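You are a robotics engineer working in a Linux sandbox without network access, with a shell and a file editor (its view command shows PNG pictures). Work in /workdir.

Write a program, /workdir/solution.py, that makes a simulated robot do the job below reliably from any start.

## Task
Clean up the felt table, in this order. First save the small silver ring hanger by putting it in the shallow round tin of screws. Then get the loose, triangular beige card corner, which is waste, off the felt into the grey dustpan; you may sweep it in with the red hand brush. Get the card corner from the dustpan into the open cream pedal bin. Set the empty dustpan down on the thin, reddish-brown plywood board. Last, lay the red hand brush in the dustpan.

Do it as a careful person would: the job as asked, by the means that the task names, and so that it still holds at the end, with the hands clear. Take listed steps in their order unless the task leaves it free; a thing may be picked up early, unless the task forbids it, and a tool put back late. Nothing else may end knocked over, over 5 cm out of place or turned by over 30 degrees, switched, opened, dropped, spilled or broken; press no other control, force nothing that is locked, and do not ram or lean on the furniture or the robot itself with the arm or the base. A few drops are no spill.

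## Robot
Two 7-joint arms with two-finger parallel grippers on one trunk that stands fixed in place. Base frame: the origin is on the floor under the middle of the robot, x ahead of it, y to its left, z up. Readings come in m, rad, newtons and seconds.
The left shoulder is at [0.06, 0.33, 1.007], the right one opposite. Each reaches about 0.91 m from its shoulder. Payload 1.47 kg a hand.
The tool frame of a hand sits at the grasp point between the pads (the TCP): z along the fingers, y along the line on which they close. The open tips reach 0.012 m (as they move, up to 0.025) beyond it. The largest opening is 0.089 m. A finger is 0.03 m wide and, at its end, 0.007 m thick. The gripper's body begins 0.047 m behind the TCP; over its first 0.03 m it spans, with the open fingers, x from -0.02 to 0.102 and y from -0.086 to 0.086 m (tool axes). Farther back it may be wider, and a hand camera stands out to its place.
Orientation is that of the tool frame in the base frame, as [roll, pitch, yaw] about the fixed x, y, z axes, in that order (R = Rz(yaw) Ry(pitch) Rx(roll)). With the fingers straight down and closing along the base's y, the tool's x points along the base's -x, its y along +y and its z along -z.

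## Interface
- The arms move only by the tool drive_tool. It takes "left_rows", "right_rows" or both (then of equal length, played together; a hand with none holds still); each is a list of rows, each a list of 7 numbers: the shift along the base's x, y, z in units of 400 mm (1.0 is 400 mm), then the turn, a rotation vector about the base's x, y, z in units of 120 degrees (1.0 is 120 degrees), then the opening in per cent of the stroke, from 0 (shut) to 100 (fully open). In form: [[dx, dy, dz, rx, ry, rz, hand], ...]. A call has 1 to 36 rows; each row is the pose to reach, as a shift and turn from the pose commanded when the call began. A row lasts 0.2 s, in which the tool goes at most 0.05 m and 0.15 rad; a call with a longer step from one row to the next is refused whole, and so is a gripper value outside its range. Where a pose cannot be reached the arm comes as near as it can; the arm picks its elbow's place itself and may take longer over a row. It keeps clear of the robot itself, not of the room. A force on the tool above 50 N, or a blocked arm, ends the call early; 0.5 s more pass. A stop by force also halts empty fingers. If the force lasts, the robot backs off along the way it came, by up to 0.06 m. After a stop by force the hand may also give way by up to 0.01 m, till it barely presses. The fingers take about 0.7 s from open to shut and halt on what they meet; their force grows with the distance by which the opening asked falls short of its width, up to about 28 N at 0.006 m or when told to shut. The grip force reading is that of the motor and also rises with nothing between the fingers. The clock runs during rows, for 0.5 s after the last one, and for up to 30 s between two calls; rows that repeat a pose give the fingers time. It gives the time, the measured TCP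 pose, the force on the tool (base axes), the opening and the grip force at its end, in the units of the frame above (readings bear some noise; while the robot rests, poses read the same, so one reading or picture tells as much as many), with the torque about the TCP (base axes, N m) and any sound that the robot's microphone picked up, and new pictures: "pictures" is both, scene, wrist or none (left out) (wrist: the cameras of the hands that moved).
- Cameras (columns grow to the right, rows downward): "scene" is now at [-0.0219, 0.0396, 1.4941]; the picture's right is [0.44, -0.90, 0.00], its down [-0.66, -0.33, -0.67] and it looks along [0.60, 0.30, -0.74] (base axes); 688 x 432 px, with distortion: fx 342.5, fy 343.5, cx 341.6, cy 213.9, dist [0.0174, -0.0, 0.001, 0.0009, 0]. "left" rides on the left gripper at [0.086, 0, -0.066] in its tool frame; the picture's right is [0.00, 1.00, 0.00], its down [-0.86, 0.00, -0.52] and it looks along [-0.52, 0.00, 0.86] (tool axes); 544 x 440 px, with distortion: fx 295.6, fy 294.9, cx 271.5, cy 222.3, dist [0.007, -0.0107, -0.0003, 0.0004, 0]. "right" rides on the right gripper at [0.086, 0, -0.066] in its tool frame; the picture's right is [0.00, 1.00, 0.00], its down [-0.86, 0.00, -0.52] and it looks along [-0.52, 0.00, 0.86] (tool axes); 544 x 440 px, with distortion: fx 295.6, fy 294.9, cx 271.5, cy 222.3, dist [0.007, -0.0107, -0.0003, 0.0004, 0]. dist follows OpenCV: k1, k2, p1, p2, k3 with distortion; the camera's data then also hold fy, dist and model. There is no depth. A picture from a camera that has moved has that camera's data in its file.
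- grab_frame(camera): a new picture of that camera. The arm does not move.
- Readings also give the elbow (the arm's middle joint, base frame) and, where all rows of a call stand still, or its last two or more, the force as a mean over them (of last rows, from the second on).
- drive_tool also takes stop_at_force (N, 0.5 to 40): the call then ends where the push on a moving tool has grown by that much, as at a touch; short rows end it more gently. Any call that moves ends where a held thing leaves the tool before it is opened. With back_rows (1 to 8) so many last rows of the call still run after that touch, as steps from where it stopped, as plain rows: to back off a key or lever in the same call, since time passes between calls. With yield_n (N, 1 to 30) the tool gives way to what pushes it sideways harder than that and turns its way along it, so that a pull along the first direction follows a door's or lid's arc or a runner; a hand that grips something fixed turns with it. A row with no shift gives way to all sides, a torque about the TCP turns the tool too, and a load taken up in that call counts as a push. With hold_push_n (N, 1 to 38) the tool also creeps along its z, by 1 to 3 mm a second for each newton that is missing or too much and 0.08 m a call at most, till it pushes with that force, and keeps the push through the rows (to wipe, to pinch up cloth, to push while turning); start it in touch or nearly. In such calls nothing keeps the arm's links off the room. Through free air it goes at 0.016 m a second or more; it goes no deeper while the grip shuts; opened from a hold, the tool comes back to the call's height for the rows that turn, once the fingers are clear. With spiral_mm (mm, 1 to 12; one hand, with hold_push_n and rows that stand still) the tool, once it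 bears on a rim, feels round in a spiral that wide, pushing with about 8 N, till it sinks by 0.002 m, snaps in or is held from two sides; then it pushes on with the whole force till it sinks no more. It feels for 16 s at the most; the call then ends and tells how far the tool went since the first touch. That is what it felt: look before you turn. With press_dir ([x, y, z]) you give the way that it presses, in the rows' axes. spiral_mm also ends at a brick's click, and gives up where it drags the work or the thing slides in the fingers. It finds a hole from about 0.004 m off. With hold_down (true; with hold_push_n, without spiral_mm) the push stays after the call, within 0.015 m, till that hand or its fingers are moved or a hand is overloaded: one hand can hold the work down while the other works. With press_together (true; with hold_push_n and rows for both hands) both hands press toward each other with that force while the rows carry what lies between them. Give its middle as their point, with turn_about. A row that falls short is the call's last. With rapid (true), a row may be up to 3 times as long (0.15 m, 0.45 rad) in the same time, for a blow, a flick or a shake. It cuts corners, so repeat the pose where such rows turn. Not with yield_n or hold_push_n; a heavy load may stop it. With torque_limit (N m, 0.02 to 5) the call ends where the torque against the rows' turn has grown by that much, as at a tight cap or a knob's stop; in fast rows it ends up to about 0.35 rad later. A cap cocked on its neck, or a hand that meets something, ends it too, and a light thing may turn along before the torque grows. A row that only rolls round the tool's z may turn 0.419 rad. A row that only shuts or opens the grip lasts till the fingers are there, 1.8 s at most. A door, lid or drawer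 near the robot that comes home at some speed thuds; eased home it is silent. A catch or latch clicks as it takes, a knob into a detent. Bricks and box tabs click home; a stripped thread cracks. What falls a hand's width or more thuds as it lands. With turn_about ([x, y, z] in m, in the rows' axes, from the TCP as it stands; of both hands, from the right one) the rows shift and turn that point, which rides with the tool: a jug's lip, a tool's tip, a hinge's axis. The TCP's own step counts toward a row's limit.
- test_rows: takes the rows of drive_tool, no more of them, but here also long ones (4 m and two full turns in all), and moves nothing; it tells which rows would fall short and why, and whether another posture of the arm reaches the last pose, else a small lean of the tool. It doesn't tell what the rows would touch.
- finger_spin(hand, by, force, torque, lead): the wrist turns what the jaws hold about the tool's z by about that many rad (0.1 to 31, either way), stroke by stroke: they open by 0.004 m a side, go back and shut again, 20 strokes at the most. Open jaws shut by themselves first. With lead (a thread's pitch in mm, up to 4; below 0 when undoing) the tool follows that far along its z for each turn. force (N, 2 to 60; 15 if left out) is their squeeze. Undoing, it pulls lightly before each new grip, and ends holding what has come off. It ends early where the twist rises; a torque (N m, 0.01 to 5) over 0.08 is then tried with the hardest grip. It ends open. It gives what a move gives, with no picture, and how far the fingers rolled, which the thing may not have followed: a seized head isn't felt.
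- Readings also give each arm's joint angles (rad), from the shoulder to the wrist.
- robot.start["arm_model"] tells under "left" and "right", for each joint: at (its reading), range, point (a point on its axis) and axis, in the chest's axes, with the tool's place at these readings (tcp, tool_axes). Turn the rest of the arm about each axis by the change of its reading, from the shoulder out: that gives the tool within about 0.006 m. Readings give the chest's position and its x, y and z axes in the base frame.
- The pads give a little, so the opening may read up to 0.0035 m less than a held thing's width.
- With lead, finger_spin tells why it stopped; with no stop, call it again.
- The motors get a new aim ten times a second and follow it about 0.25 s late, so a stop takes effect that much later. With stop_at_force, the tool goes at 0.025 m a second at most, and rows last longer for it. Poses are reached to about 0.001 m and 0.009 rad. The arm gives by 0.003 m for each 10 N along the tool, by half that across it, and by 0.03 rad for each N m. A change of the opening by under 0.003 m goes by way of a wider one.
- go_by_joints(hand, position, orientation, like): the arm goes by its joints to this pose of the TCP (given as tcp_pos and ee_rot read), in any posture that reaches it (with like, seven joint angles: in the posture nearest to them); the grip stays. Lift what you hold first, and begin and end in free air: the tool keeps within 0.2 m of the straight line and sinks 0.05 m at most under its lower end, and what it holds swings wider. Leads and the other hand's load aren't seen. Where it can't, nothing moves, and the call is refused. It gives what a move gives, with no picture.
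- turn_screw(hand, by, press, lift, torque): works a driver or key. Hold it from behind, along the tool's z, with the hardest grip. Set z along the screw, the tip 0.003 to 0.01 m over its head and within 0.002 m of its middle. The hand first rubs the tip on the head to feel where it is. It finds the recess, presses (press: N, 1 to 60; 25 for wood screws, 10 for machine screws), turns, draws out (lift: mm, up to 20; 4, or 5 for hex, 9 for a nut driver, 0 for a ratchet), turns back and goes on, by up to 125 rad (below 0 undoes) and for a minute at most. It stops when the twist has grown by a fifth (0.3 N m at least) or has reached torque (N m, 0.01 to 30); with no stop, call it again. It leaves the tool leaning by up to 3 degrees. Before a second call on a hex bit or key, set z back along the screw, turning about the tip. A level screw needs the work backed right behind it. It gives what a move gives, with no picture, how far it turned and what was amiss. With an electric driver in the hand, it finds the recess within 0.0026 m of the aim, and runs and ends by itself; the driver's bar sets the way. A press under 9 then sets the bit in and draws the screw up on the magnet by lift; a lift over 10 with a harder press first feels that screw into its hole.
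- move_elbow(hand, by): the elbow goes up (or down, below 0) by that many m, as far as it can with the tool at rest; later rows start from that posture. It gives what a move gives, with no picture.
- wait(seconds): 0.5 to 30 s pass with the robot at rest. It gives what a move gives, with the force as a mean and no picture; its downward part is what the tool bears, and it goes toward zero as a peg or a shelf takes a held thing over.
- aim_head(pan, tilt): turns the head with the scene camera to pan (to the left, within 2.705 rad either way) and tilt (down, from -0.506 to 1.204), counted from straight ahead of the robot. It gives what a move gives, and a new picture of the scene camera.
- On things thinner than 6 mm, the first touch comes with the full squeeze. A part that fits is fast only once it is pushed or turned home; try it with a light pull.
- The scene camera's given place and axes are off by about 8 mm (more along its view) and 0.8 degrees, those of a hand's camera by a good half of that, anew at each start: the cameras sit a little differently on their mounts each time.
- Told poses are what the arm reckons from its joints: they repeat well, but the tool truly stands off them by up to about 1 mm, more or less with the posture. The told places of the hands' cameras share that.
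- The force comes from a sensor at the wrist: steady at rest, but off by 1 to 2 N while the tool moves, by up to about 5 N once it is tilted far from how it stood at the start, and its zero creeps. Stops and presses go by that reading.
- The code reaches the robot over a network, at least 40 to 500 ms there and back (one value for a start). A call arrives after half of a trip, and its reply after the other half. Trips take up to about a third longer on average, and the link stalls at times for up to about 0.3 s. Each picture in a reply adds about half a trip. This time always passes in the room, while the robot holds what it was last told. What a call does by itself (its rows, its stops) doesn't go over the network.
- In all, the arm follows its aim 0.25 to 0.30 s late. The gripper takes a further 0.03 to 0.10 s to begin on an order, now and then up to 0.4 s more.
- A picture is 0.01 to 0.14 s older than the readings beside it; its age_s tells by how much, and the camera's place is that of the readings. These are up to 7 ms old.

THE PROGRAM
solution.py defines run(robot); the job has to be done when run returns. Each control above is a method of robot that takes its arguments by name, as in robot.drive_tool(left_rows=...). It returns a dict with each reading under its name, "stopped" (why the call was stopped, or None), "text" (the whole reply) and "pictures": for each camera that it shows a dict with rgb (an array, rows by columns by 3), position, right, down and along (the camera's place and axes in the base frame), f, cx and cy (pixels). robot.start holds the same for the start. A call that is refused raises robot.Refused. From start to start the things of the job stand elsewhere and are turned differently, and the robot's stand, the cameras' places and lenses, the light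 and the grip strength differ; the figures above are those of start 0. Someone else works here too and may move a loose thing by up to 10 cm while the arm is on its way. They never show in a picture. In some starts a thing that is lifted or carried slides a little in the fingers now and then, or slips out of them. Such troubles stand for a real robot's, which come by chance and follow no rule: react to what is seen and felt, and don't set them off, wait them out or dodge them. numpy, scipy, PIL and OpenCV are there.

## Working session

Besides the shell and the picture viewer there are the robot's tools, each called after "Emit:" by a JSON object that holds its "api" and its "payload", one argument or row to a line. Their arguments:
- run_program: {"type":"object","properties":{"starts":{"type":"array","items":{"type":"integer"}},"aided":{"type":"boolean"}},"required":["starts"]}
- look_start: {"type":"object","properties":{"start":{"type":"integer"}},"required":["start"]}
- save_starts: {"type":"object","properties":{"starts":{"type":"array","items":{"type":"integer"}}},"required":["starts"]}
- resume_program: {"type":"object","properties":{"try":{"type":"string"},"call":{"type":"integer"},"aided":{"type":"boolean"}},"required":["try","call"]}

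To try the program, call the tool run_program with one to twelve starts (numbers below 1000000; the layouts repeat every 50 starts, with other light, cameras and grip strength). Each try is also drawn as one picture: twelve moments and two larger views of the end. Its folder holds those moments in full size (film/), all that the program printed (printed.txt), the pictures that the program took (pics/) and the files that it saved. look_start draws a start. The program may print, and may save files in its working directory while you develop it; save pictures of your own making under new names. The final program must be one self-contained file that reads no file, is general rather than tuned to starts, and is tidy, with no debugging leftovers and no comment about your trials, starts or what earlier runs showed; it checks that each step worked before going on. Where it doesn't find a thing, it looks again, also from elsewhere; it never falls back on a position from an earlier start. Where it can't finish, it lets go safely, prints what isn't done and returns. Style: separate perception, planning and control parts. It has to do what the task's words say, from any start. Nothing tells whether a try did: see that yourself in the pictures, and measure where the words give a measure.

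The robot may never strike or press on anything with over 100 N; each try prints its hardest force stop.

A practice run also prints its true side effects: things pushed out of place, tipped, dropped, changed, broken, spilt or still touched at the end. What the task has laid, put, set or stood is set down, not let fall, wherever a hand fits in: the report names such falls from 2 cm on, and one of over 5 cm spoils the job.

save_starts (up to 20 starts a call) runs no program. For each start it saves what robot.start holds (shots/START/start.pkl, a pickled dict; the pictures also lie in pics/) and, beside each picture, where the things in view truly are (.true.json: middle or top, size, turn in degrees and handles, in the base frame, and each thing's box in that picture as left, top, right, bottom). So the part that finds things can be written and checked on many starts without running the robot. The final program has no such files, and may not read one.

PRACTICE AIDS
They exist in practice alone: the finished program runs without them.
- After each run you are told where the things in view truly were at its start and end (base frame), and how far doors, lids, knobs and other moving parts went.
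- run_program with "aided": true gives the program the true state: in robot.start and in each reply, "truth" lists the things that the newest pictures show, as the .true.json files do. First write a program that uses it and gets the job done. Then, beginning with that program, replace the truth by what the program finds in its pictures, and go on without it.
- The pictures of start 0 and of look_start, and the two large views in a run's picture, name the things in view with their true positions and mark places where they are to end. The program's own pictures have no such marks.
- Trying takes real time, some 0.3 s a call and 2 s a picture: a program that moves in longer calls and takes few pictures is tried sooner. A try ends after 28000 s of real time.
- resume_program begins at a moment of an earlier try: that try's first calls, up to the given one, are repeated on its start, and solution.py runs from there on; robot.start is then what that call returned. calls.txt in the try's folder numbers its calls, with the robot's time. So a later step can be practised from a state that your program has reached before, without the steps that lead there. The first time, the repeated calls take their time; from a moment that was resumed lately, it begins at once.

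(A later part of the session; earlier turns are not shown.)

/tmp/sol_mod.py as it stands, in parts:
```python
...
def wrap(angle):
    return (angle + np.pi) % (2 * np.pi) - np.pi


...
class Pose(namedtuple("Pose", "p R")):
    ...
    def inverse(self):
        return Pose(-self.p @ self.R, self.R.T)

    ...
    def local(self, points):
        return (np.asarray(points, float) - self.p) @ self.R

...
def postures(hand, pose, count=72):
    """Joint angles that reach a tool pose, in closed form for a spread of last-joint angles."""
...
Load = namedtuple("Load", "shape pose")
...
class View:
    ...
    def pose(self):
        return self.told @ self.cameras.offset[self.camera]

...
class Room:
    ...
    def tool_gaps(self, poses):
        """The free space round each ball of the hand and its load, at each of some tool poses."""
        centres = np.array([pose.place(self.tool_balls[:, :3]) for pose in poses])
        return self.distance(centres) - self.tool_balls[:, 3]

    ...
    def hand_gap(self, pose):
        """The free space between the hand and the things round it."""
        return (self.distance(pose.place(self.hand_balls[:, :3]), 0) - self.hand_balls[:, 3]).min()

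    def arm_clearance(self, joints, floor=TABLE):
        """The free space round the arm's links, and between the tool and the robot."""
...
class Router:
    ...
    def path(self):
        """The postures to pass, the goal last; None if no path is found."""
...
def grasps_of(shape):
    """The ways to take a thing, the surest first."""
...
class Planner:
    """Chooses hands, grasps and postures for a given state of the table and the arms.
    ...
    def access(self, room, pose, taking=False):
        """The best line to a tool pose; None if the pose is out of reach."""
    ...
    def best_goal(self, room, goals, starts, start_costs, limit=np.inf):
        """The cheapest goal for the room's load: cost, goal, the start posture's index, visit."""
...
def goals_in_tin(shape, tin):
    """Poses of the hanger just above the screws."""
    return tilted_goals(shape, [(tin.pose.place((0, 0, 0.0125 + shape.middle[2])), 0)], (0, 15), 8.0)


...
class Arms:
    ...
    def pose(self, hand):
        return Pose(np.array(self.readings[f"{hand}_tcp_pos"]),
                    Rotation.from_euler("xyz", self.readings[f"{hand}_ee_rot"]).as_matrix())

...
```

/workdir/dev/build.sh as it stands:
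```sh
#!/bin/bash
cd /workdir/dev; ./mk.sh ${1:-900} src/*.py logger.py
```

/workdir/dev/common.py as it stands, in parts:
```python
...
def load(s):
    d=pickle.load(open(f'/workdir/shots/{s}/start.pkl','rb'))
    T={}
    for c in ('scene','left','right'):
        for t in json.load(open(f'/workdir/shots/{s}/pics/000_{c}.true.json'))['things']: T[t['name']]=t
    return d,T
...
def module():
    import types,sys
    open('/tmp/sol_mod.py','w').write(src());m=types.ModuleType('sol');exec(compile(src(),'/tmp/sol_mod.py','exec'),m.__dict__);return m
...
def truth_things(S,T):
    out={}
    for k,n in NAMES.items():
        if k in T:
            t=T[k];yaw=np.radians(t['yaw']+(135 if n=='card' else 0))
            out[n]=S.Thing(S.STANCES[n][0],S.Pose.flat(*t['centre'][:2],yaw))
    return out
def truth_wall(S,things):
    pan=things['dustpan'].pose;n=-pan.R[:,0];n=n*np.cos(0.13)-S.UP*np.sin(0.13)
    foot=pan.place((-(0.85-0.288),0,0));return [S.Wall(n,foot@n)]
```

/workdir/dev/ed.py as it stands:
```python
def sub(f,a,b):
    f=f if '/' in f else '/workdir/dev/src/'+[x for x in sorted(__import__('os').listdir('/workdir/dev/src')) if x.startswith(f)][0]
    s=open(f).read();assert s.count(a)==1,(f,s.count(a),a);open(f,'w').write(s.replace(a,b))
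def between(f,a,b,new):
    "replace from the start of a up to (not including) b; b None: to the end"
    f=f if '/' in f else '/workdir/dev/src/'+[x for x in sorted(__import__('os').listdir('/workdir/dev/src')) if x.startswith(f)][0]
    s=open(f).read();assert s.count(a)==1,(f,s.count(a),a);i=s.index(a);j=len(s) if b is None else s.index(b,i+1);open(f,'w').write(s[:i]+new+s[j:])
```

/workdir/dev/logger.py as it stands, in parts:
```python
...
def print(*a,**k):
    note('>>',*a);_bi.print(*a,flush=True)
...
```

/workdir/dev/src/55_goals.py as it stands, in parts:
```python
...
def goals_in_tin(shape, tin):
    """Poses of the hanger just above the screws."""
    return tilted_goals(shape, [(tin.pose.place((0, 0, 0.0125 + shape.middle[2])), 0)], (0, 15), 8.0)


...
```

```bash
cd /workdir; cat dev/src/35_fit.py; cat dev/logger.py dev/tplan.py dev/replay.py dev/mk.sh dev/watchdog.py
```

```text
# ======================================================================================
# Perception: finding things by their outlines and colours
# ======================================================================================

# fill: the share of the outline that has the right colours; clear: the share of its surroundings
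# that shows what should lie beneath; seen: the share of the thing that the best picture shows.
Sighting = namedtuple("Sighting", "thing score fill clear seen")

TABLE_GRID = ((0.1, -1.2), (1.2, 1.2))


def covers(thing, low, high, point):
    local = thing.pose.local(point)[:2]
    return bool((local > low).all() and (local < high).all())


def level_at(point, things):
    """The height of what a thing at this point rests on."""
    if "dustpan" in things and covers(things["dustpan"], *PAN_BODY, point):
        return things["dustpan"].pose.p[2] + PAN_FLOOR
    if "board" in things and covers(things["board"], -BOARD_HALF, BOARD_HALF, point):
        return TABLE + BOARD_TOP
    return TABLE


def resting(shape, x, y, yaw, others):
    """A thing at a place on the table, at the height of what lies there."""
    if shape.name in ("board", "bin"):
        return Thing(shape, Pose.flat(x, y, yaw))
    return Thing(shape, Pose.flat(x, y, yaw, level_at(Pose.flat(x, y, yaw).place(shape.middle), others)))


class Backdrop:
    """What one picture would show without a certain thing, and where that thing would be hidden."""

    def __init__(self, view, shape, level, others):
        above = level + shape.highs[:, 2].max() / 3
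        self.view, self.open = view, view.free & ~view.shadow(others.values(), above)
        self.match = view.likeness("felt")
        flat = [(pose.place(part.points), part.colour) for other, pose in others.values() for part in other.parts]
        for points, colour in sorted(flat, key=lambda entry: entry[0][:, 2].max()):
            if points[:, 2].max() <= above + 0.004:
                area = np.zeros(view.size, np.uint8)
                paint(area, view.outline(view.pose.local(points)), 1)
                self.match = np.where(area, view.likeness(colour.split()[0]), self.match)
        if shape is HANGER:
            self.match = self.match * (1 - view.likeness("mirror"))

    def evidence(self, colour):
        """How much each pixel speaks for a colour rather than for the backdrop, from -1 to 1."""
        if colour.endswith(" or shade"):
            return np.maximum(self.evidence(colour.split()[0]), 0)
        like = self.view.likeness(colour)
        return (like - np.maximum(self.match, 1 - like)) * self.open


class Window:
    """The part of a picture round a thing, scaled to suit the thing's size."""

    def __init__(self, backdrop, thing):
        self.backdrop, self.view, self.camera, self.shape = backdrop, backdrop.view, backdrop.view.pose, thing.shape
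        radius, middle = self.shape.radius, thing.pose.place(self.shape.middle)
        self.rim = np.clip(0.3 * radius, 0.008, 0.02)
        low, high = self.shape.lows.min(0) - 0.03, self.shape.highs.max(0) + 0.03
        bounds = drum((0.24, 0), (0.24, high[2])) if self.shape is BIN else box(*np.ravel((low, high), "F"))
        span = self.view.outline(self.camera.local(thing.pose.place(bounds)))
        limits = np.array(self.view.size[::-1]) - 1
        self.low, high = np.clip([span.min(0), span.max(0)] if span is not None else np.zeros((2, 2)), 0, limits)
        self.depth = max(self.camera.local(middle)[2], 0.1)
        self.scale = min(self.depth / self.view.focal[0] / max(radius / 70, 0.0006), 3.0)
        self.size = tuple(((high - self.low) * self.scale).astype(int) + 1)
        self.colours = sorted({part.colour for part in self.shape.parts})
        self.evidence = [self.cut(backdrop.evidence(colour)) for colour in self.colours]

    def cut(self, image):
        image = np.asarray(image, np.float32)
        to_image = np.column_stack([np.eye(2) / self.scale, self.low])
        return cv2.warpAffine(blur(image, 0.4 / self.scale) if self.scale < 0.7 else image, to_image, self.size,
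                              flags=cv2.INTER_LINEAR | cv2.WARP_INVERSE_MAP)

    def labels(self, pose):
        """For each pixel, which of the thing's colours it would show: 1, 2, ..., or 0 for none."""
        seen_from = self.camera.inverse() @ pose
        labels = np.zeros(self.size[::-1], np.uint8)
        for k in np.argsort(-norm(seen_from.place(self.shape.lows + self.shape.highs) + seen_from.p)):
            points, colour = self.shape.parts[k]
            outline = self.view.outline(seen_from.place(points))
            if outline is not None:
                paint(labels, (outline - self.low) * self.scale, 1 + self.colours.index(colour))
        return labels

    def score(self, pose):
        """The evidence for a pose, in pixels of the picture."""
        labels = self.labels(pose)
        return sum(evidence[labels == k + 1].sum() for k, evidence in enumerate(self.evidence)) / self.scale ** 2

    def tally(self, pose):
        """The pixels in sight within the outline and how many fit, and the same for a rim round it."""
        labels, in_sight = self.labels(pose), self.cut(self.backdrop.open) > 0.5
        fitting = 0.0
        for k, colour in enumerate(self.colours):
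            fits = self.cut(self.view.likeness(colour)) if colour == "dark" else (self.evidence[k] + 1) / 2
            fitting += fits[(labels == k + 1) & in_sight].sum()
        rim = self.rim * self.view.focal[0] / self.depth * self.scale
        away = cv2.distanceTransform((labels == 0).astype(np.uint8), cv2.DIST_L2, 3)
        around = (away > 0.3 * rim) & (away < 1.3 * rim) & in_sight
        clear = self.cut(self.backdrop.match)[around].sum()
        return np.array([np.count_nonzero(labels * in_sight), fitting, around.sum(), clear]) / self.scale ** 2


class EdgeWindow:
    """A close picture of a large thing, judged by its edges."""

    OFFSETS = np.linspace(-0.012, 0.012, 25)
    BREADTH = 20

    def __init__(self, backdrop, thing):
        self.backdrop, self.view, self.camera = backdrop, backdrop.view, backdrop.view.pose
        self.edges = thing.shape.edges
        self.lengthwise = abs(self.edges[:, 1] - self.edges[:, 0]).argmax(1) == 0
        self.field = np.dstack([*self.view.edges, np.ones(self.view.size)]).astype(np.float32)
        self.field *= grow(backdrop.open, -2)[..., None]

    def responses(self, pose):
        """For each edge, its pixels in sight and how many lie on a like edge at each sideways offset."""
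        ends = (self.camera.inverse() @ pose).place(self.edges)
        first, last = self.view.pixels(ends[:, 0]), self.view.pixels(ends[:, 1])
        length = norm(last - first) * (ends[..., 2].min(1) > 0.06)
        nx, ny = unit((last - first)[:, ::-1] * (1, -1) + 1e-6).T
        sideways = np.stack([nx, ny], 1) * self.view.focal[0] / np.maximum(ends[..., 2].mean(1), 0.06)[:, None]
        spots = np.linspace(first, last, 14)[1:-1, :, None] + sideways[:, None] * self.OFFSETS[:, None]
        spots = spots.reshape(12, -1, 2).astype(np.float32)
        found = cv2.remap(self.field, spots, None, cv2.INTER_LINEAR).mean(0).reshape(len(ends), -1, 3)
        alike = found[..., 0] * (ny * ny - nx * nx)[:, None] + found[..., 1] * (2 * nx * ny)[:, None]
        return length * found[:, len(self.OFFSETS) // 2, 2], length[:, None] * np.maximum(alike, 0)

    def score(self, pose):
        return self.BREADTH * (self.responses(pose)[1] * (1 - abs(self.OFFSETS) / 0.012)).max(1).sum()

    def tally(self, pose):
        """As for a window; of the edges along and across the thing, those that fit worse count."""
        in_sight, alike = self.responses(pose)
        met = alike[:, abs(self.OFFSETS) < 0.0025].max(1)
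        fill = min((met[kind].sum() + 10) / (in_sight[kind].sum() + 15) for kind in (self.lengthwise, ~self.lengthwise))
        return self.BREADTH * in_sight.sum() * np.array([1, fill, 1, 1])


def by_edges(shape, view):
    return view.close and len(shape.edges) > 0


def share_in_sight(backdrop, thing):
    points = thing.pose.place(0.8 * thing.shape.skin + 0.2 * thing.shape.middle)
    return float(backdrop.view.sample(backdrop.open, points[None]).mean())


def fit(thing, backdrops, others, anchor=None):
    """Move and turn a thing till its outline fits the pictures best; None if they do not show it.

    Where the pictures leave it open, the thing keeps to the anchor, its last known pose.
    """
    shape, level = thing.shape, thing.pose.p[2]
    if max(share_in_sight(backdrop, thing) for backdrop in backdrops) < 0.1:
        return None
    windows = [(EdgeWindow if by_edges(shape, backdrop.view) else Window)(backdrop, thing) for backdrop in backdrops]
    arm = 0.6 * norm(shape.corners[:, :2]).max()
    area = sum(window.tally(thing.pose)[0] for window in windows)

    def score(state):
        pose = Pose.flat(state[0], state[1], state[2] / arm, level)
        off = [*(pose.p - anchor.p)[:2], arm * wrap(pose.yaw - anchor.yaw)] if anchor else 0
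        return sum(window.score(pose) for window in windows) - area * np.minimum(np.abs(off), 0.03).sum()

    state, axes = np.array([*thing.pose.p[:2], thing.pose.yaw * arm]), rot_z(thing.pose.yaw).T
    if shape is TIN or shape is BIN and all(window.view.close for window in windows):
        axes = axes[:2]
    elif shape is BIN and not anchor:
        state = climb(score, state, 0.012, axes[:2])
        state = max((state + (0, 0, yaw * arm) for yaw in wrap(turns(18))), key=score)
    state = climb(score, state, min(0.012, 0.25 * shape.radius), axes)
    found = resting(shape, state[0], state[1], state[2] / arm, others)
    inside, fitting, around, clear = sum(window.tally(found.pose) for window in windows)
    seen = max(share_in_sight(window.backdrop, found) for window in windows)
    return Sighting(found, score(state), fitting / max(inside, 20), clear / max(around, 20), seen)


def climb(score, state, step, axes):
    """A local maximum, found by trial steps that shrink."""
    best = score(state)
    for _ in range(60):
        before = state
        for axis in axes:
            for trial in (state + step * axis, state - step * axis):
                value = score(trial)
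                if value > best:
                    best, state = value, trial
                    break
        if state is before:
            step /= 2
            if step < 0.0003:
                break
        elif score(2 * state - before) > best:
            state = 2 * state - before
            best = score(state)
    return state


def rough_places(shape, backdrops, others, bounds, count):
    """The places within reach where the pictures, laid flat, best match the thing's plan."""
    backdrops = [backdrop for backdrop in backdrops if not by_edges(shape, backdrop.view)]
    if not backdrops:
        return
    cell = np.clip(shape.radius / 14, 0.002, 0.012)
    grid = Grid(*bounds, cell)
    half = int(norm(shape.corners[:, :2]).max() / cell) + 10
    layers = {}
    for part, low, high in zip(shape.parts, shape.lows[:, 2], shape.highs[:, 2]):
        if part.colour != "dark":
            layers.setdefault((part.colour, round((0.8 * low + 0.2 * high) / 0.02) * 0.02), []).append(part)
    maps = {(colour, z): flat_map(backdrops, [b.evidence(colour) for b in backdrops], grid.points(TABLE + z))
            for colour, z in layers}
    clutter = flat_map(backdrops, [(1 - b.match) * b.open for b in backdrops], grid.points(TABLE))
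    clutter_weight = 0 if shape is BIN else 0.7 if shape.radius > 0.1 else 2.0
    yaws = turns(1 if shape is TIN else 12 if shape.radius < 0.03 else 24)
    scores = np.zeros((len(yaws), *grid.shape), np.float32)
    for score, yaw in zip(scores, yaws):
        whole = np.zeros((2 * half + 1,) * 2, bool)
        for key, parts in layers.items():
            plan = np.zeros(whole.shape, np.uint8)
            for part in parts:
                paint(plan, (part.points @ rot_z(yaw).T)[:, 1::-1] / cell + half, 1)
            score += correlate(maps[key], plan)
            whole |= plan > 0
        rim = grow(whole, 8 if shape.radius < 0.1 else 5) & ~grow(whole, 3)
        score -= correlate(clutter, rim * clutter_weight * whole.sum() / rim.sum())
    reach = np.minimum(*(norm(grid.points(TABLE) - shoulder) for shoulder in SHOULDER.values()))
    best = scores.max(0) * (reach < (1.1 if shape.name in ("brush", "board") else 0.93))
    for _ in range(count):
        row, col = np.unravel_index(best.argmax(), best.shape)
        if best[row, col] <= 0:
            return
        yield resting(shape, *grid.point(row, col, TABLE)[:2], yaws[scores[:, row, col].argmax()], others)
        cv2.circle(best, (int(col), int(row)), int(np.clip(shape.radius, 0.03, 0.08) / cell), 0, -1)


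def correlate(image, kernel):
    return cv2.filter2D(image, -1, kernel.astype(np.float32), borderType=cv2.BORDER_CONSTANT)


def flat_map(backdrops, images, points):
    """The mean of some pictures' values at a raster of points; the nearer pictures count more."""
    total, weight = 0.0, 0.05
    for backdrop, image in zip(backdrops, images):
        near = 1 / np.maximum(norm(points - backdrop.view.pose.p), 0.3) ** 2
        total = total + near * backdrop.view.sample(image, points)
        weight = weight + near * backdrop.view.sample(backdrop.open, points)
    return (total / weight).astype(np.float32)


def hanger_in_tin(view, tin):
    """How well the hanger's outline matches the edges within the tin in a close picture, up to 1."""
    cell, half = 0.0007, 30
    points = Grid(tin.pose.p - TIN_RADIUS, tin.pose.p + TIN_RADIUS, cell).points(tin.pose.p[2] + 0.005)
    off_middle = norm((points - tin.pose.p)[..., :2])
    inside = (off_middle < TIN_RADIUS - 0.006) * (view.sample(grow(view.free, -2), points) > 0.99)
    edges = [field * inside for field in edge_field(view.sample(view.colour[0], points), 0.012)]
    best = 0.0
    for yaw, pitch in product(turns(36), (0, 0.4, 0.8)):
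        plan = np.zeros((2 * half + 1,) * 2, np.uint8)
        for part in HANGER.parts:
            paint(plan, (part.points @ (rot_z(yaw) @ rot_y(pitch)).T)[:, 1::-1] / cell + half, 1)
        wanted = edge_field(plan, 0.2)
        score = sum(correlate(field, kernel) for field, kernel in zip(edges, wanted)) / np.hypot(*wanted).sum()
        best = max(best, score[off_middle < TIN_RADIUS - 0.012].max())
    return best


def card_in_bin(view, bin_):
    """The area of the largest beige patch on the bin's floor, in a picture taken from above."""
    cell = 0.002
    points = Grid(bin_.pose.p - BIN_RADIUS, bin_.pose.p + BIN_RADIUS, cell).points(TABLE + 0.04)
    at_mouth = points + (view.pose.p - points) * (BIN_HEIGHT - 0.04) / (view.pose.p[2] - TABLE - 0.04)
    inside = np.maximum(*(norm((p - bin_.pose.p)[..., :2]) for p in (points, at_mouth))) < BIN_RADIUS - 0.012
    inside &= view.sample(view.free, points) > 0.99
    if not inside.any():
        return 0.0
    light, red, yellow = (blur(view.sample(channel, points), 1.5) for channel in view.colour)
    beige = inside & (red + yellow > np.median((red + yellow)[inside]) + 0.12) & (light > np.median(light[inside]) + 0.1)
    areas = cv2.connectedComponentsWithStats(grow(grow(beige, -2), 2).astype(np.uint8))[2][1:, cv2.CC_STAT_AREA]
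    return areas.max(initial=0) * cell ** 2


def table_front(views, things):
    """The table's front edge: the level direction from it across the table, and its offset that way."""
    grid = Grid((-0.1, -1.0), (0.8, 1.0), 0.005)
    points, rise = grid.points(TABLE), 0.0
    for view in views:
        in_sight = grow(view.sample(view.free & ~view.shadow(things.values(), 0), points) > 0.99, -3)
        felt = blur(view.sample(view.felt, points), 1.0)
        rise = rise + np.stack([cv2.Sobel(felt, cv2.CV_32F, k, 1 - k) * in_sight for k in (0, 1)], -1)
    edge = norm(rise) > 0.5
    points, rise = points[edge][:, :2], rise[edge]
    best = (-np.inf, None, None)
    for across in map(heading, np.radians(np.arange(-70, 70.1, 0.5))):
        votes, offsets = np.histogram(points @ across[:2], np.arange(-0.1, 0.55, 0.005), weights=rise @ across[:2])
        votes = np.convolve(votes, (1, 2, 1), "same")
        best = max(best, (votes.max(), across, offsets[votes.argmax()]), key=lambda entry: entry[0])
    return best[1:]


def find_frame(views, things, front):
    """The face of the big gold frame that leans at the table's end; None if its foot is not seen."""
    (across, edge), bin_ = front, things["bin"].pose.p
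    points = Grid(*TABLE_GRID, 0.005).points(TABLE)
    gold = np.zeros(points.shape[:2], bool)
    for view in views:
        seen = view.sample(view.likeness("gold") * (view.free & ~view.shadow(things.values(), 0)), points) > 0.4
        gold |= grow(grow(seen, -1), 1)
    points = points[gold & (points @ across > edge + 0.03) & (points @ across < edge + 0.85)]
    gaps = []
    for side in (1, -1):
        beyond = np.sort((points - bin_) @ np.cross(UP, across) * side)
        gaps += [(gap, side) for gap in beyond[beyond > 0.1][20:21] if gap < 0.55]
    if not gaps:
        return None
    gap, side = min(gaps)
    outward = side * np.cross(UP, across)
    normal = outward * np.cos(FRAME_LEAN) - UP * np.sin(FRAME_LEAN)
    return Wall(normal, (bin_ + (gap - 0.015) * outward) @ normal)

import pickle as _pk, builtins as _bi, time as _time
NAMES={'picture hanger':'hanger','screw tin':'tin','card corner':'card','dustpan':'dustpan','pedal bin':'bin','plywood backing board':'board','hand brush':'brush'}
np.set_printoptions(precision=3,suppress=True,linewidth=220)
_call=Arms.call;LAST={};PICS=[];CTX={};_LOG=[]
def note(*a):
    if not _LOG: _LOG.append(open('log.txt','w'))
    _bi.print(*a,file=_LOG[0],flush=True)
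def print(*a,**k):
    note('>>',*a);_bi.print(*a,flush=True)
def dump(control,a,r):
    r=r and {k:({c:{x:y for x,y in p.items() if x!='rgb'} for c,p in (v or {}).items()} if k=='pictures' else v) for k,v in r.items()}
    with open('replies.pkl','ab') as f: _pk.dump((control,a,r),f)
def keep(arms,r):
    for c,p in (r.get('pictures') or {}).items():
        H=arms;load=H.load
        PICS.append(dict(camera=c,position=np.array(p['position']),along=np.array(p['along']),n=CTX.get('n',0),stage=CTX.get('stage'),truth=r.get('truth'),
            readings={k:v for k,v in arms.readings.items() if k.startswith(('left_','right_'))},
            load=(H.hand,load.shape.name,load.pose.p,load.pose.R) if load else None))
        _pk.dump(PICS,open('pics.pkl','wb'))
def call(self,control,**a):
    if not PICS: keep(self,self.robot.start);dump('start',{},self.robot.start)
    CTX['n']=CTX.get('n',0)+1
    try: r=_call(self,control,**a)
    except self.robot.Refused as e: note('REFUSED',control,e,a.get('like'));dump(control,a,None);raise
    keep(self,r);dump(control,a,r)
    h=a.get('hand') or ('left' if 'left_rows' in a else 'right' if 'right_rows' in a else None);o='%3d %6.1f %s '%(CTX['n'],r.get('time',0),control[:5])
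    if h: o+='%s p%s w%.4f g%.0f F%s '%(h[0],self.pose(h).p,self.width(h),r[h+'_gripper_force'],np.array(r[h+'_wrist_force']))
    if 'camera' in a: o+=a['camera']
    if 'like' in a and abs(self.joints(h)-a['like']).max()>.15: o+='dq%s '%(self.joints(h)-a['like']).round(2)
    if r.get('stopped'): o+='STOP '+r['stopped'][:110]
    snd=[l for l in r.get('text','').split('\n') if 'heard' in l.lower() or 'thud' in l.lower()]
    if snd: o+=' SOUND %s'%snd
    for t in r.get('truth') or []:
        n=NAMES.get(t['name'])
        if n:
            v=(*t['centre'],t['yaw'],t['tilt'])
            if n in LAST and (norm(np.array(v[:3])-LAST[n][:3])>0.002 or abs(v[3]-LAST[n][3])>1.5 or abs(v[4]-LAST[n][4])>1.5):
                o+=' [%s %s'%(n,v)
                if h: o+=' rel%s'%self.pose(h).local(v[:3])
                o+=']';LAST[n]=v
            LAST.setdefault(n,v)
    note(o);return r
Arms.call=call

def _wrap(cls,fn,pre=None,post=None):
    f=getattr(cls,fn)
    def g(s,*a,**k):
        if pre: pre(s,*a,**k)
        t=_time.time();r=f(s,*a,**k)
        if post: post(s,r,_time.time()-t,*a,**k)
        return r
    setattr(cls,fn,g)
def _stage(*a): CTX['stage']=a if len(a)>1 else a[0];note('=====',*a)
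def _err(th):
    n=th.shape.name
    if n not in LAST: return '%s(%.3f %.3f %.0f)'%(n,*th.pose.p[:2],np.degrees(th.pose.yaw))
    v=LAST[n];sym={'board':180,'tin':1e-6}.get(n,360);k=STANCES[n].index(th.shape)
    return '%s%s %.0f/%.0f'%(n,'*'*k,1000*norm(th.pose.p[:2]-v[:2]),(np.degrees(th.pose.yaw)-v[3]-(135 if n=='card' else 0)+sym/2)%sym-sym/2)
def _plan(p): return p and '%s c%.1f g%.1f x%.2f lean %.0f roll %.0f'%(p.hand,p.cost,p.goal.cost,p.grasp.pose.p[0],np.degrees(np.arccos(-p.grasp.pose.R[2,2])),np.degrees(np.arcsin(p.grasp.pose.R[2,1])))
CTX['stage']='survey'
_wrap(Job,'survey',None,lambda s,r,t:note('survey',[_err(x) for x in s.eyes.things.values()],s.eyes.walls,s.eyes.front))
_wrap(Job,'search',lambda s,n:_stage('look',n,None))
_wrap(Job,'stand_back',lambda s:_stage('end',None,None))
_wrap(Job,'stow',lambda s,n:note('stowed',n))
_wrap(Handler,'take',lambda s,p:_stage('take',p.shape.name,None))
_wrap(Handler,'put',lambda s,g,t,target=None:_stage('put',s.arms.load.shape.name,target))
_wrap(Planner,'transfer',None,lambda s,r,t,*a:note('  transfer',_plan(r),'%.1fs'%t))
_wrap(Planner,'relay',None,lambda s,r,t,*a:print('relay',a[0].shape.name,'direct %.1f'%a[3],_plan(r),'%.0fs'%t))
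_wrap(Planner,'vantage',None,lambda s,r,t,*a:note('  vantage',a[0],a[1],r and r[0],'%.1fs'%t))
_wrap(Router,'path',None,lambda s,r,t:(r is None or len(r)>1) and note('  route',r and len(r),s.margin,s.end_clearance,'%.1fs'%t))
_wrap(Eyes,'find',None,lambda s,r,t,n,v:note('  find',_err(s.things[n]) if r else n+' NO'))
_wrap(Eyes,'review',lambda s,*a,**k:CTX.update(d=set(s.doubted)),lambda s,r,t,*a,**k:set(s.doubted)-CTX['d'] and note('  DOUBT',set(s.doubted)-CTX['d']))
_hit=hanger_in_tin;_cib=card_in_bin
def hanger_in_tin(v,t): r=_hit(v,t);note('  in tin %.2f'%r);return r
def card_in_bin(v,t): r=_cib(v,t);note('  in bin %.0f'%(r*1e6));return r
import sys,time; sys.path.insert(0,'/workdir/dev')
from common import *
S=module();np.set_printoptions(precision=2,suppress=True,linewidth=200)
for s in map(int,sys.argv[1:]):
    d,T=load(s);th=truth_things(S,T);W=truth_wall(S,th);J={h:np.array(d[h+'_joint angles']) for h in S.HANDS}
    out="%2d "%s;pan=th["dustpan"].pose;front=(pan.R[:,1],pan.p@pan.R[:,1]-.205)
    for name,target,gf in (('hanger','tin',S.goals_in_tin),('card','dustpan',S.card_goals_in_pan),('card','bin',S.goals_in_bin),('dustpan','board',S.goals_on_board),('brush','dustpan',S.brush_goals_in_pan)):
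        if name not in th: continue
        t=time.time();P=S.Planner(th,W,front,J);G=gf(th[name].shape,th[target]);x=P.transfer(th[name],G)
        if x is None: out+='| %s NONE %.1fs'%(name[:4],time.time()-t);pose=G[0].pose
        else:
            pose=x.goal.pose;out+='| %s %s c%.1f g%.1f l%2d'%(name[:4],x.hand[0],x.cost,x.goal.cost,round(np.degrees(np.arccos(-x.grasp.pose.R[2,2]))))
            if name=='brush': out+=' x%.2f s%d'%(x.grasp.pose.p[0],round(np.degrees(np.arcsin(x.grasp.pose.R[2,1]))))
            out+=' %.0fs'%(time.time()-t)
        if target in('tin','bin'): del th[name]
        else: th[name]=S.Thing(th[name].shape,pose)
    print(out,flush=True)
"replay.py RUN: feeds the logged replies of a run to the present source, as long as the kinds of calls agree"
import sys,os;sys.path.insert(0,'/workdir/dev')
from common import *; from logs import entries
class Diverged(BaseException): pass
def replies(run):
    out=[];pics=[e['file'] for e in entries(run)]
    with open(f'/workdir/runs/{run}/replies.pkl','rb') as f:
        for _ in range(5000):
            try: out.append(pickle.load(f))
            except EOFError: break
    for c,a,r in out:
        for p in ((r or {}).get('pictures') or {}).values(): p['file']=pics.pop(0)
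    return out
class Robot:
    class Refused(Exception): pass
    def __init__(s,run,stop=10**9): s.R=replies(run);s.k=0;s.stop=stop;s.start=s.full(s.R[0][2])
    def full(s,r):
        for p in (r.get('pictures') or {}).values(): p['rgb']=cv2.imread(p['file'])[...,::-1].copy()
        return r
    def __getattr__(s,name):
        def f(**a):
            s.k+=1
            if s.k>=min(len(s.R),s.stop) or s.R[s.k][0]!=name: raise Diverged(s.k,name)
            if s.R[s.k][2] is None: raise s.Refused('as logged')
            return s.full(s.R[s.k][2])
        return f
def replay(run,stop=10**9,log=False):
    "the module and the job as they stand when call number `stop` is asked for"
    import types
    text=src()+(open('/workdir/dev/logger.py').read() if log else '');open('/tmp/sol_mod.py','w').write(text);S=types.ModuleType('sol');exec(compile(text,'/tmp/sol_mod.py','exec'),S.__dict__)
    os.makedirs('/tmp/rp',exist_ok=True);os.chdir('/tmp/rp');robot=Robot(run,stop);job=S.Job(robot)
    try: job.do()
    except Diverged as e: print('stopped at',e.args)
    except S.Trouble as e: print('TROUBLE',e)
    return S,job
if __name__=='__main__': replay(sys.argv[1],log=True)
#!/bin/bash
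# usage: mk.sh seconds file...
s=$1; shift
( cat "$@"; echo; echo "WATCHDOG_S = $s"; cat /workdir/dev/watchdog.py ) > /workdir/solution.py
python3 -m py_compile /workdir/solution.py

import threading as _th, os as _os, sys as _sys
_inner_run = run
def run(robot):
    def _die():
        print('WATCHDOG: too long'); _sys.stdout.flush(); _os._exit(3)
    _t = _th.Timer(WATCHDOG_S, _die); _t.daemon = True; _t.start()
    try:
        _inner_run(robot)
    finally:
        _t.cancel()
```

```bash
cd /workdir/dev; cat common.py; cat > /tmp/t15.py <<'E'
import sys,time; sys.path.insert(0,'/workdir/dev')
from common import *
S=module();np.set_printoptions(precision=3,suppress=True,linewidth=200)
for s in (15,0):
    d,T=load(s);th=truth_things(S,T);W=truth_wall(S,th);J={h:np.array(d[h+'_joint angles']) for h in S.HANDS}
    pan=th["dustpan"].pose;front=(pan.R[:,1],pan.p@pan.R[:,1]-.205)
    print({k:(v.pose.p[:2],round(np.degrees(v.pose.yaw))) for k,v in th.items()},W)
    P=S.Planner(th,W,front,J);thing=th['hanger'];G=S.goals_in_tin(thing.shape,th['tin'])
    print('hanger in pan frame',pan.local(thing.pose.p),np.degrees(S.wrap(thing.pose.yaw-pan.yaw)))
    for g in S.grasps_of(thing.shape):
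      for h in ('left',):
        room=P.room(h,g.opening,S.Load(thing.shape,g.pose.inverse()),True);pose=thing.pose@g.pose
        j=S.postures(h,pose)
        w=P.access(room,pose,True)
        b=w and P.best_goal(room,G,w.entries,w.costs)
        print(h,g.pose.p,'cost %.2f'%g.cost,'gap %.4f'%room.hand_gap(pose),'toolgap %.4f'%room.tool_gaps([pose]).min(),len(j),'arm %.3f'%(room.arm_clearance(j).max() if len(j) else -9),w and w.costs.min(),b and b[0])
E
OMP_NUM_THREADS=1 timeout 300 python3 /tmp/t15.py
```

```text
import pickle,json,glob,os
import numpy as np
def load(s):
    d=pickle.load(open(f'/workdir/shots/{s}/start.pkl','rb'))
    T={}
    for c in ('scene','left','right'):
        for t in json.load(open(f'/workdir/shots/{s}/pics/000_{c}.true.json'))['things']: T[t['name']]=t
    return d,T
def starts(): return sorted(int(os.path.basename(p)) for p in glob.glob('/workdir/shots/*'))
import cv2
def proj(p,X):
    X=np.asarray(X,float);d=X-p['position'];z=d@p['along'];x=d@p['right']/z;y=d@p['down']/z;k=p['dist'];r2=x*x+y*y;f=1+k[0]*r2+k[1]*r2*r2
    u=p['f']*(x*f+2*k[2]*x*y+k[3]*(r2+2*x*x))+p['cx'];v=p['fy']*(y*f+k[2]*(r2+2*y*y)+2*k[3]*x*y)+p['cy']
    bad=(z<0.02)|(r2>2.5)
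    return np.stack([np.where(bad,-99,u),np.where(bad,-99,v)],-1)
def ray(p,uv):
    K=np.array([[p['f'],0,p['cx']],[0,p['fy'],p['cy']],[0,0,1]]);n=cv2.undistortPoints(np.array(uv,float).reshape(-1,1,2),K,np.array(p['dist'],float)).reshape(-1,2)
    return n[:,:1]*p['right']+n[:,1:]*p['down']+p['along']
def onz(p,uv,z):
    r=ray(p,uv);return p['position']+r*((z-p['position'][2])/r[:,2])[:,None]
def tri(obs):
    A=np.zeros((3,3));b=np.zeros(3)
    for p,uv in obs:
        r=ray(p,[uv])[0];r/=np.linalg.norm(r);M=np.eye(3)-np.outer(r,r);A+=M;b+=M@p['position']
    X=np.linalg.solve(A,b);return X,[float(np.linalg.norm(proj(p,X)-uv).round(1)) for p,uv in obs]
def ortho(p,x0,x1,y0,y1,res,z=0.8,grid=0.1):
    xs=np.arange(x1,x0,-res);ys=np.arange(y1,y0,-res);X=np.stack(np.broadcast_arrays(xs[:,None],ys[None],z),-1);uv=proj(p,X).astype(np.float32)
    im=cv2.remap(p['rgb'],uv[...,0],uv[...,1],cv2.INTER_LINEAR)
    if grid:
        for x in np.arange(np.ceil(x0/grid)*grid,x1,grid):
            r=int(round((x1-x)/res));im[max(r,0):r+1,::3]=(0,255,255);cv2.putText(im,'%.2f'%x,(0,r),0,0.35,(255,255,0))
        for y in np.arange(np.ceil(y0/grid)*grid,y1,grid):
            c=int(round((y1-y)/res));im[::3,max(c,0):c+1]=(0,255,255);cv2.putText(im,'%.2f'%y,(c,10),0,0.35,(255,255,0))
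    return im
def loadpic(f):
    p=json.load(open(f[:-4]+'.json'));p={k:(np.array(v) if isinstance(v,list) else v) for k,v in p.items()};p['rgb']=cv2.imread(f)[...,::-1].copy();return p
def src():
    return ''.join(open(f).read() for f in sorted(glob.glob('/workdir/dev/src/*.py')))
def module():
    import types,sys
    open('/tmp/sol_mod.py','w').write(src());m=types.ModuleType('sol');exec(compile(src(),'/tmp/sol_mod.py','exec'),m.__dict__);return m
def balls_of(S,r):
    C=[];R=[]
    if 'left_joint angles' not in r:
        c,p=list(r['pictures'].items())[0]
        if c=='scene': return np.zeros((0,3)),np.zeros(0)
        tool=S.Pose(p['position'],np.stack([p['right'],p['down'],p['along']],1))@S.HAND_CAMERA.inverse();b=S.hand_balls(0.089)
        return tool.place(b[:,:3]),b[:,3]*1.1+0.003
    for h in S.HANDS:
        c,rr,_=S.arm_balls(h,np.array(r[h+'_joint angles']),S.hand_balls(r[h+'_gripper_width']));C.append(c);R.append(rr)
    return np.vstack(C),np.concatenate(R)*1.1
NAMES={'picture hanger':'hanger','screw tin':'tin','card corner':'card','dustpan':'dustpan','pedal bin':'bin','plywood backing board':'board','hand brush':'brush'}
def truth_things(S,T):
    out={}
    for k,n in NAMES.items():
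        if k in T:
            t=T[k];yaw=np.radians(t['yaw']+(135 if n=='card' else 0))
            out[n]=S.Thing(S.STANCES[n][0],S.Pose.flat(*t['centre'][:2],yaw))
    return out
def truth_wall(S,things):
    pan=things['dustpan'].pose;n=-pan.R[:,0];n=n*np.cos(0.13)-S.UP*np.sin(0.13)
    foot=pan.place((-(0.85-0.288),0,0));return [S.Wall(n,foot@n)]
{'hanger': (array([0.69, 0.18]), 0), 'tin': (array([ 0.713, -0.233]), -109), 'card': (array([ 0.591, -0.409]), 62), 'dustpan': (array([0.57 , 0.088]), -90), 'bin': (array([0.513, 0.468]), 167), 'board': (array([0.9 , 0.15]), -90), 'brush': (array([0.809, 0.483]), -139)} [Wall(normal=array([-0.   ,  0.992, -0.13 ]), offset=np.float64(0.5408079168188564))]
hanger in pan frame [-0.092  0.12   0.   ] 90.0
left [0.006 0.    0.026] cost 0.00 gap -0.0030 toolgap -0.0030 16 arm 0.074 None None
left [0.006 0.    0.026] cost 0.00 gap -0.0030 toolgap -0.0030 26 arm 0.074 None None
left [0.006 0.004 0.026] cost 0.10 gap -0.0008 toolgap -0.0008 12 arm 0.071 2.00885897138645 None
left [0.006 0.004 0.026] cost 0.10 gap -0.0008 toolgap -0.0008 26 arm 0.071 0.6074554353548315 None
left [ 0.006 -0.004  0.026] cost 0.10 gap -0.0043 toolgap -0.0043 16 arm 0.076 None None
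left [ 0.006 -0.004  0.026] cost 0.10 gap -0.0043 toolgap -0.0043 26 arm 0.076 None None
left [0.002 0.    0.028] cost 1.32 gap -0.0002 toolgap -0.0002 6 arm -0.005 None None
left [ 0.01  -0.     0.028] cost 1.32 gap -0.0019 toolgap -0.0019 30 arm 0.065 1.0188417284651237 None
left [0.002 0.004 0.028] cost 1.42 gap 0.0017 toolgap 0.0000 6 arm -0.009 None None
left [0.01  0.004 0.028] cost 1.42 gap 0.0002 toolgap 0.0000 30 arm 0.061 1.1194515454578922 None
left [ 0.002 -0.004  0.028] cost 1.42 gap -0.0012 toolgap -0.0012 6 arm -0.002 None None
left [ 0.01  -0.004  0.028] cost 1.42 gap -0.0031 toolgap -0.0031 30 arm 0.068 None None
left [0.007 0.    0.03 ] cost 5.71 gap 0.0073 toolgap 0.0000 0 arm -9.000 None None
left [0.005 0.    0.03 ] cost 5.71 gap -0.0029 toolgap -0.0029 48 arm 0.070 None None
left [0.007 0.004 0.03 ] cost 5.81 gap 0.0088 toolgap 0.0000 0 arm -9.000 None None
left [0.005 0.004 0.03 ] cost 5.81 gap -0.0007 toolgap -0.0007 48 arm 0.070 0.6529707348712714 None
left [ 0.007 -0.004  0.03 ] cost 5.81 gap 0.0040 toolgap 0.0000 0 arm -9.000 None None
left [ 0.005 -0.004  0.03 ] cost 5.81 gap -0.0042 toolgap -0.0042 48 arm 0.070 None None
{'hanger': (array([0.69, 0.18]), 0), 'tin': (array([ 0.669, -0.216]), 58), 'card': (array([ 0.406, -0.177]), -2), 'dustpan': (array([0.57 , 0.088]), -90), 'bin': (array([0.527, 0.447]), 156), 'board': (array([0.9 , 0.15]), -90), 'brush': (array([0.959, 0.549]), 154)} [Wall(normal=array([-0.   ,  0.992, -0.13 ]), offset=np.float64(0.5408079168188564))]
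hanger in pan frame [-0.092  0.12   0.   ] 90.0
left [0.006 0.    0.026] cost 0.00 gap -0.0030 toolgap -0.0030 16 arm 0.068 None None
left [0.006 0.    0.026] cost 0.00 gap -0.0030 toolgap -0.0030 26 arm 0.068 None None
left [0.006 0.004 0.026] cost 0.10 gap -0.0008 toolgap -0.0008 12 arm 0.065 None None
left [0.006 0.004 0.026] cost 0.10 gap -0.0008 toolgap -0.0008 26 arm 0.064 0.7887079532152059 None
left [ 0.006 -0.004  0.026] cost 0.10 gap -0.0043 toolgap -0.0043 16 arm 0.070 None None
left [ 0.006 -0.004  0.026] cost 0.10 gap -0.0043 toolgap -0.0043 26 arm 0.070 None None
left [0.002 0.    0.028] cost 1.32 gap -0.0002 toolgap -0.0002 6 arm -0.023 None None
left [ 0.01  -0.     0.028] cost 1.32 gap -0.0019 toolgap -0.0019 30 arm 0.058 0.7082807216101764 1.738500314225364
left [0.002 0.004 0.028] cost 1.42 gap 0.0017 toolgap 0.0000 6 arm -0.026 None None
left [0.01  0.004 0.028] cost 1.42 gap 0.0002 toolgap 0.0000 30 arm 0.056 0.799255133541434 1.9574779631528814
left [ 0.002 -0.004  0.028] cost 1.42 gap -0.0012 toolgap -0.0012 6 arm -0.019 None None
left [ 0.01  -0.004  0.028] cost 1.42 gap -0.0031 toolgap -0.0031 30 arm 0.061 None None
left [0.007 0.    0.03 ] cost 5.71 gap 0.0073 toolgap 0.0000 0 arm -9.000 None None
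left [0.005 0.    0.03 ] cost 5.71 gap -0.0029 toolgap -0.0029 48 arm 0.070 None None
left [0.007 0.004 0.03 ] cost 5.81 gap 0.0088 toolgap 0.0000 0 arm -9.000 None None
left [0.005 0.004 0.03 ] cost 5.81 gap -0.0007 toolgap -0.0007 48 arm 0.070 0.6423940901109817 1.5241520016932717
left [ 0.007 -0.004  0.03 ] cost 5.81 gap 0.0040 toolgap 0.0000 0 arm -9.000 None None
left [ 0.005 -0.004  0.03 ] cost 5.81 gap -0.0042 toolgap -0.0042 48 arm 0.070 None None
```

```bash
cd /workdir/dev; python3 - <<'E'
from ed import *
sub('55',"(0, 15), 8.0)","(0, 15, 30, 42), 4.0)")
E
OMP_NUM_THREADS=1 timeout 500 python3 tplan.py 15 0 1 2 3 4 5 6 7 8 9 10 11 12 13 14 16 17 18 19 > /tmp/a.txt & OMP_NUM_THREADS=1 timeout 500 python3 tplan.py 20 21 22 23 24 25 26 27 28 29 30 31 32 33 34 35 36 37 38 39 > /tmp/b.txt; wait; cat /tmp/a.txt /tmp/b.txt
```

```text
15 | hang l c4.5 g1.1 l12 0s| card r c0.4 g0.0 l 0 0s| card l c0.5 g0.1 l 0 1s| dust l c2.1 g0.7 l30 2s| brus l c3.2 g0.6 l41 x0.08 s-30 3s
 0 | hang l c3.0 g0.3 l12 0s| card l c0.5 g0.0 l 0 0s| card l c0.5 g0.1 l 0 1s| dust l c2.3 g0.7 l30 2s| brus NONE 0.3s
 1 | hang l c1.3 g0.0 l 0 1s| card l c0.5 g0.0 l 0 1s| card l c0.6 g0.0 l 0 1s| dust l c0.4 g0.0 l 0 0s| brus l c1.8 g0.3 l45 x0.03 s0 0s
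 2 | hang l c1.3 g0.0 l 0 0s| card l c0.3 g0.0 l 0 0s| card l c0.6 g0.0 l 0 0s| dust l c0.6 g0.0 l 0 1s| brus l c2.5 g0.4 l37 x0.04 s22 2s
 3 | hang l c1.3 g0.0 l 0 1s| card r c0.4 g0.0 l 0 0s| card l c0.6 g0.0 l 0 1s| dust l c0.7 g0.0 l30 1s| brus l c1.4 g0.3 l45 x0.04 s0 0s
 4 | hang l c1.4 g0.0 l 0 1s| card r c0.7 g0.0 l15 1s| card l c0.6 g0.0 l 0 0s| dust l c0.5 g0.0 l15 1s| brus l c1.8 g0.3 l12 x0.04 s12 2s
 5 | hang l c1.4 g0.0 l 0 0s| card r c0.5 g0.0 l 0 1s| card l c0.9 g0.0 l 0 1s| dust l c0.5 g0.0 l 0 0s| brus l c1.3 g0.3 l45 x0.03 s0 0s
 6 | hang l c1.7 g0.0 l 0 0s| card l c0.4 g0.0 l 0 0s| card l c0.6 g0.0 l 0 0s| dust l c0.5 g0.0 l 0 0s| brus l c1.2 g0.3 l15 x0.04 s0 0s
 7 | hang l c1.4 g0.0 l 0 0s| card l c0.5 g0.0 l 0 0s| card l c0.8 g0.0 l 0 1s| dust l c0.5 g0.0 l15 0s| brus l c1.8 g0.3 l12 x0.04 s-12 1s
 8 | hang l c1.4 g0.0 l 0 0s| card l c0.5 g0.0 l 0 0s| card l c0.5 g0.0 l 0 0s| dust l c0.6 g0.0 l 0 1s| brus l c3.8 g0.7 l61 x-0.04 s-60 1s
 9 | hang r c1.2 g0.0 l 0 0s| card r c0.4 g0.0 l 0 0s| card r c0.7 g0.1 l 0 1s| dust r c0.6 g0.0 l15 0s
10 | hang l c1.4 g0.0 l 0 0s| card l c0.6 g0.0 l 0 0s| card l c0.9 g0.0 l 0 1s| dust l c0.4 g0.0 l 0 0s| brus l c2.5 g0.3 l37 x0.08 s-22 1s
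11 | hang l c1.3 g0.0 l 0 0s| card l c0.4 g0.0 l 0 0s| card l c0.5 g0.0 l 0 0s| dust l c0.4 g0.0 l 0 0s| brus l c1.9 g0.3 l26 x0.03 s-22 0s
12 | hang l c1.4 g0.0 l 0 0s| card l c0.4 g0.0 l 0 1s| card l c0.5 g0.0 l 0 1s| dust l c0.3 g0.0 l 0 0s| brus l c1.6 g0.3 l30 x0.07 s0 0s
13 | hang l c1.5 g0.0 l 0 0s| card l c0.3 g0.0 l 0 0s| card l c0.6 g0.0 l 0 1s| dust l c0.6 g0.0 l15 1s| brus l c1.9 g0.4 l12 x0.04 s12 2s
14 | hang l c1.4 g0.0 l 0 0s| card l c0.7 g0.0 l 0 0s| card l c0.9 g0.1 l 0 2s| dust l c0.5 g0.0 l15 0s| brus l c2.2 g0.5 l58 x0.08 s0 0s
16 | hang l c1.4 g0.0 l 0 0s| card l c0.5 g0.0 l 0 0s| card l c0.9 g0.0 l 0 1s| dust l c0.3 g0.0 l 0 0s| brus l c2.7 g0.4 l30 x0.07 s-30 1s
17 | hang l c1.4 g0.0 l 0 0s| card l c0.5 g0.0 l 0 1s| card l c0.8 g0.0 l 0 1s| dust l c0.5 g0.0 l15 1s| brus l c4.4 g0.3 l41 x0.11 s-30 1s
18 | hang l c1.2 g0.0 l 0 0s| card l c0.7 g0.0 l15 1s| card l c0.9 g0.1 l 0 2s| dust l c0.4 g0.0 l 0 0s
19 | hang l c1.2 g0.0 l 0 0s| card l c0.4 g0.0 l 0 0s| card l c0.8 g0.0 l 0 1s| dust l c0.3 g0.0 l 0 0s| brus l c0.7 g0.3 l 0 x0.04 s0 0s
20 | hang l c1.4 g0.0 l 0 0s| card r c0.6 g0.0 l 0 1s| card l c0.8 g0.0 l 0 1s| dust l c0.5 g0.0 l 0 0s| brus l c0.7 g0.3 l 0 x0.04 s0 0s
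21 | hang l c1.3 g0.0 l 0 1s| card l c0.4 g0.0 l 0 0s| card l c0.5 g0.0 l 0 1s| dust l c0.4 g0.0 l 0 0s| brus l c1.7 g0.3 l30 x0.07 s0 1s
22 | hang l c1.4 g0.0 l 0 0s| card r c0.5 g0.0 l 0 1s| card l c1.0 g0.0 l 0 3s| dust l c0.6 g0.0 l15 1s| brus l c1.3 g0.5 l15 x-0.04 s0 0s
23 | hang l c1.3 g0.0 l 0 1s| card r c0.6 g0.0 l 0 0s| card l c0.8 g0.0 l 0 1s| dust l c0.5 g0.0 l 0 0s| brus l c2.5 g0.4 l33 x0.08 s30 2s
24 | hang l c1.3 g0.0 l 0 1s| card r c0.6 g0.0 l 0 1s| card l c0.9 g0.0 l15 2s| dust l c0.4 g0.0 l 0 0s| brus l c0.8 g0.3 l 0 x0.04 s0 0s
25 | hang l c1.6 g0.0 l 0 1s| card r c0.9 g0.0 l15 1s| card l c1.0 g0.0 l 0 2s| dust l c0.5 g0.0 l 0 0s| brus l c1.4 g0.3 l15 x0.04 s0 1s
26 | hang l c1.3 g0.0 l 0 0s| card l c0.5 g0.0 l 0 0s| card l c0.6 g0.0 l 0 1s| dust l c0.5 g0.0 l 0 0s| brus l c3.4 g0.3 l47 x-0.04 s45 2s
27 | hang l c1.2 g0.0 l 0 0s| card l c0.9 g0.0 l15 1s| card l c1.2 g0.1 l15 3s| dust l c0.4 g0.0 l 0 0s| brus l c3.4 g0.6 l47 x-0.04 s-45 1s
28 | hang l c1.3 g0.0 l 0 0s| card r c0.5 g0.0 l 0 0s| card l c0.9 g0.0 l 0 1s| dust l c0.3 g0.0 l 0 0s| brus l c0.8 g0.3 l 0 x0.04 s0 0s
29 | hang l c1.2 g0.0 l 0 0s| card l c0.5 g0.0 l 0 0s| card l c0.6 g0.0 l 0 1s| dust l c0.4 g0.0 l 0 0s| brus l c1.9 g0.3 l 0 x0.07 s0 2s
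30 | hang l c1.4 g0.0 l 0 0s| card l c0.4 g0.0 l 0 0s| card l c0.7 g0.0 l 0 1s| dust l c0.5 g0.0 l15 0s| brus l c0.8 g0.3 l 0 x0.04 s0 0s
31 | hang l c1.3 g0.0 l 0 0s| card l c0.6 g0.0 l 0 0s| card l c0.6 g0.0 l 0 1s| dust l c0.9 g0.0 l30 1s
32 | hang l c1.5 g0.0 l 0 0s| card l c0.4 g0.0 l 0 0s| card l c0.7 g0.0 l 0 1s| dust l c0.4 g0.0 l 0 0s| brus l c3.6 g0.3 l41 x0.08 s-30 1s
33 | hang l c1.2 g0.0 l 0 0s| card l c0.6 g0.0 l 0 0s| card l c0.6 g0.0 l 0 0s| dust l c0.3 g0.0 l 0 0s| brus l c2.2 g0.4 l21 x-0.04 s-15 1s
34 | hang r c1.4 g0.0 l 0 1s| card r c1.0 g0.0 l15 0s| card l c0.7 g0.0 l 0 1s| dust l c0.4 g0.0 l15 1s| brus l c1.7 g0.6 l30 x0.07 s0 1s
35 | hang l c1.2 g0.0 l 0 0s| card r c0.5 g0.0 l 0 0s| card l c0.6 g0.0 l 0 1s| dust l c0.7 g0.0 l30 1s| brus l c3.7 g0.6 l61 x-0.04 s-60 1s
36 | hang l c1.3 g0.0 l 0 0s| card l c0.7 g0.0 l 0 1s| card l c0.6 g0.0 l 0 1s| dust l c0.4 g0.0 l 0 0s| brus l c1.1 g0.3 l15 x0.03 s0 0s
37 | hang l c1.2 g0.0 l 0 0s| card l c0.6 g0.0 l 0 1s| card l c0.8 g0.1 l 0 1s| dust l c0.5 g0.0 l15 0s| brus l c1.9 g0.6 l30 x0.03 s0 0s
38 | hang l c1.3 g0.0 l 0 0s| card l c0.8 g0.0 l 0 0s| card l c0.6 g0.1 l 0 1s| dust l c0.4 g0.0 l 0 0s| brus l c3.9 g0.4 l49 x0.08 s-22 2s
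39 | hang l c1.3 g0.0 l 0 1s| card l c0.7 g0.0 l 0 0s| card l c0.6 g0.0 l 0 1s| dust l c0.4 g0.0 l15 0s| brus l c1.5 g0.5 l30 x0.03 s0 1s
```

```bash
cd /workdir; dev/build.sh 1200
```

```text
(no output)
```

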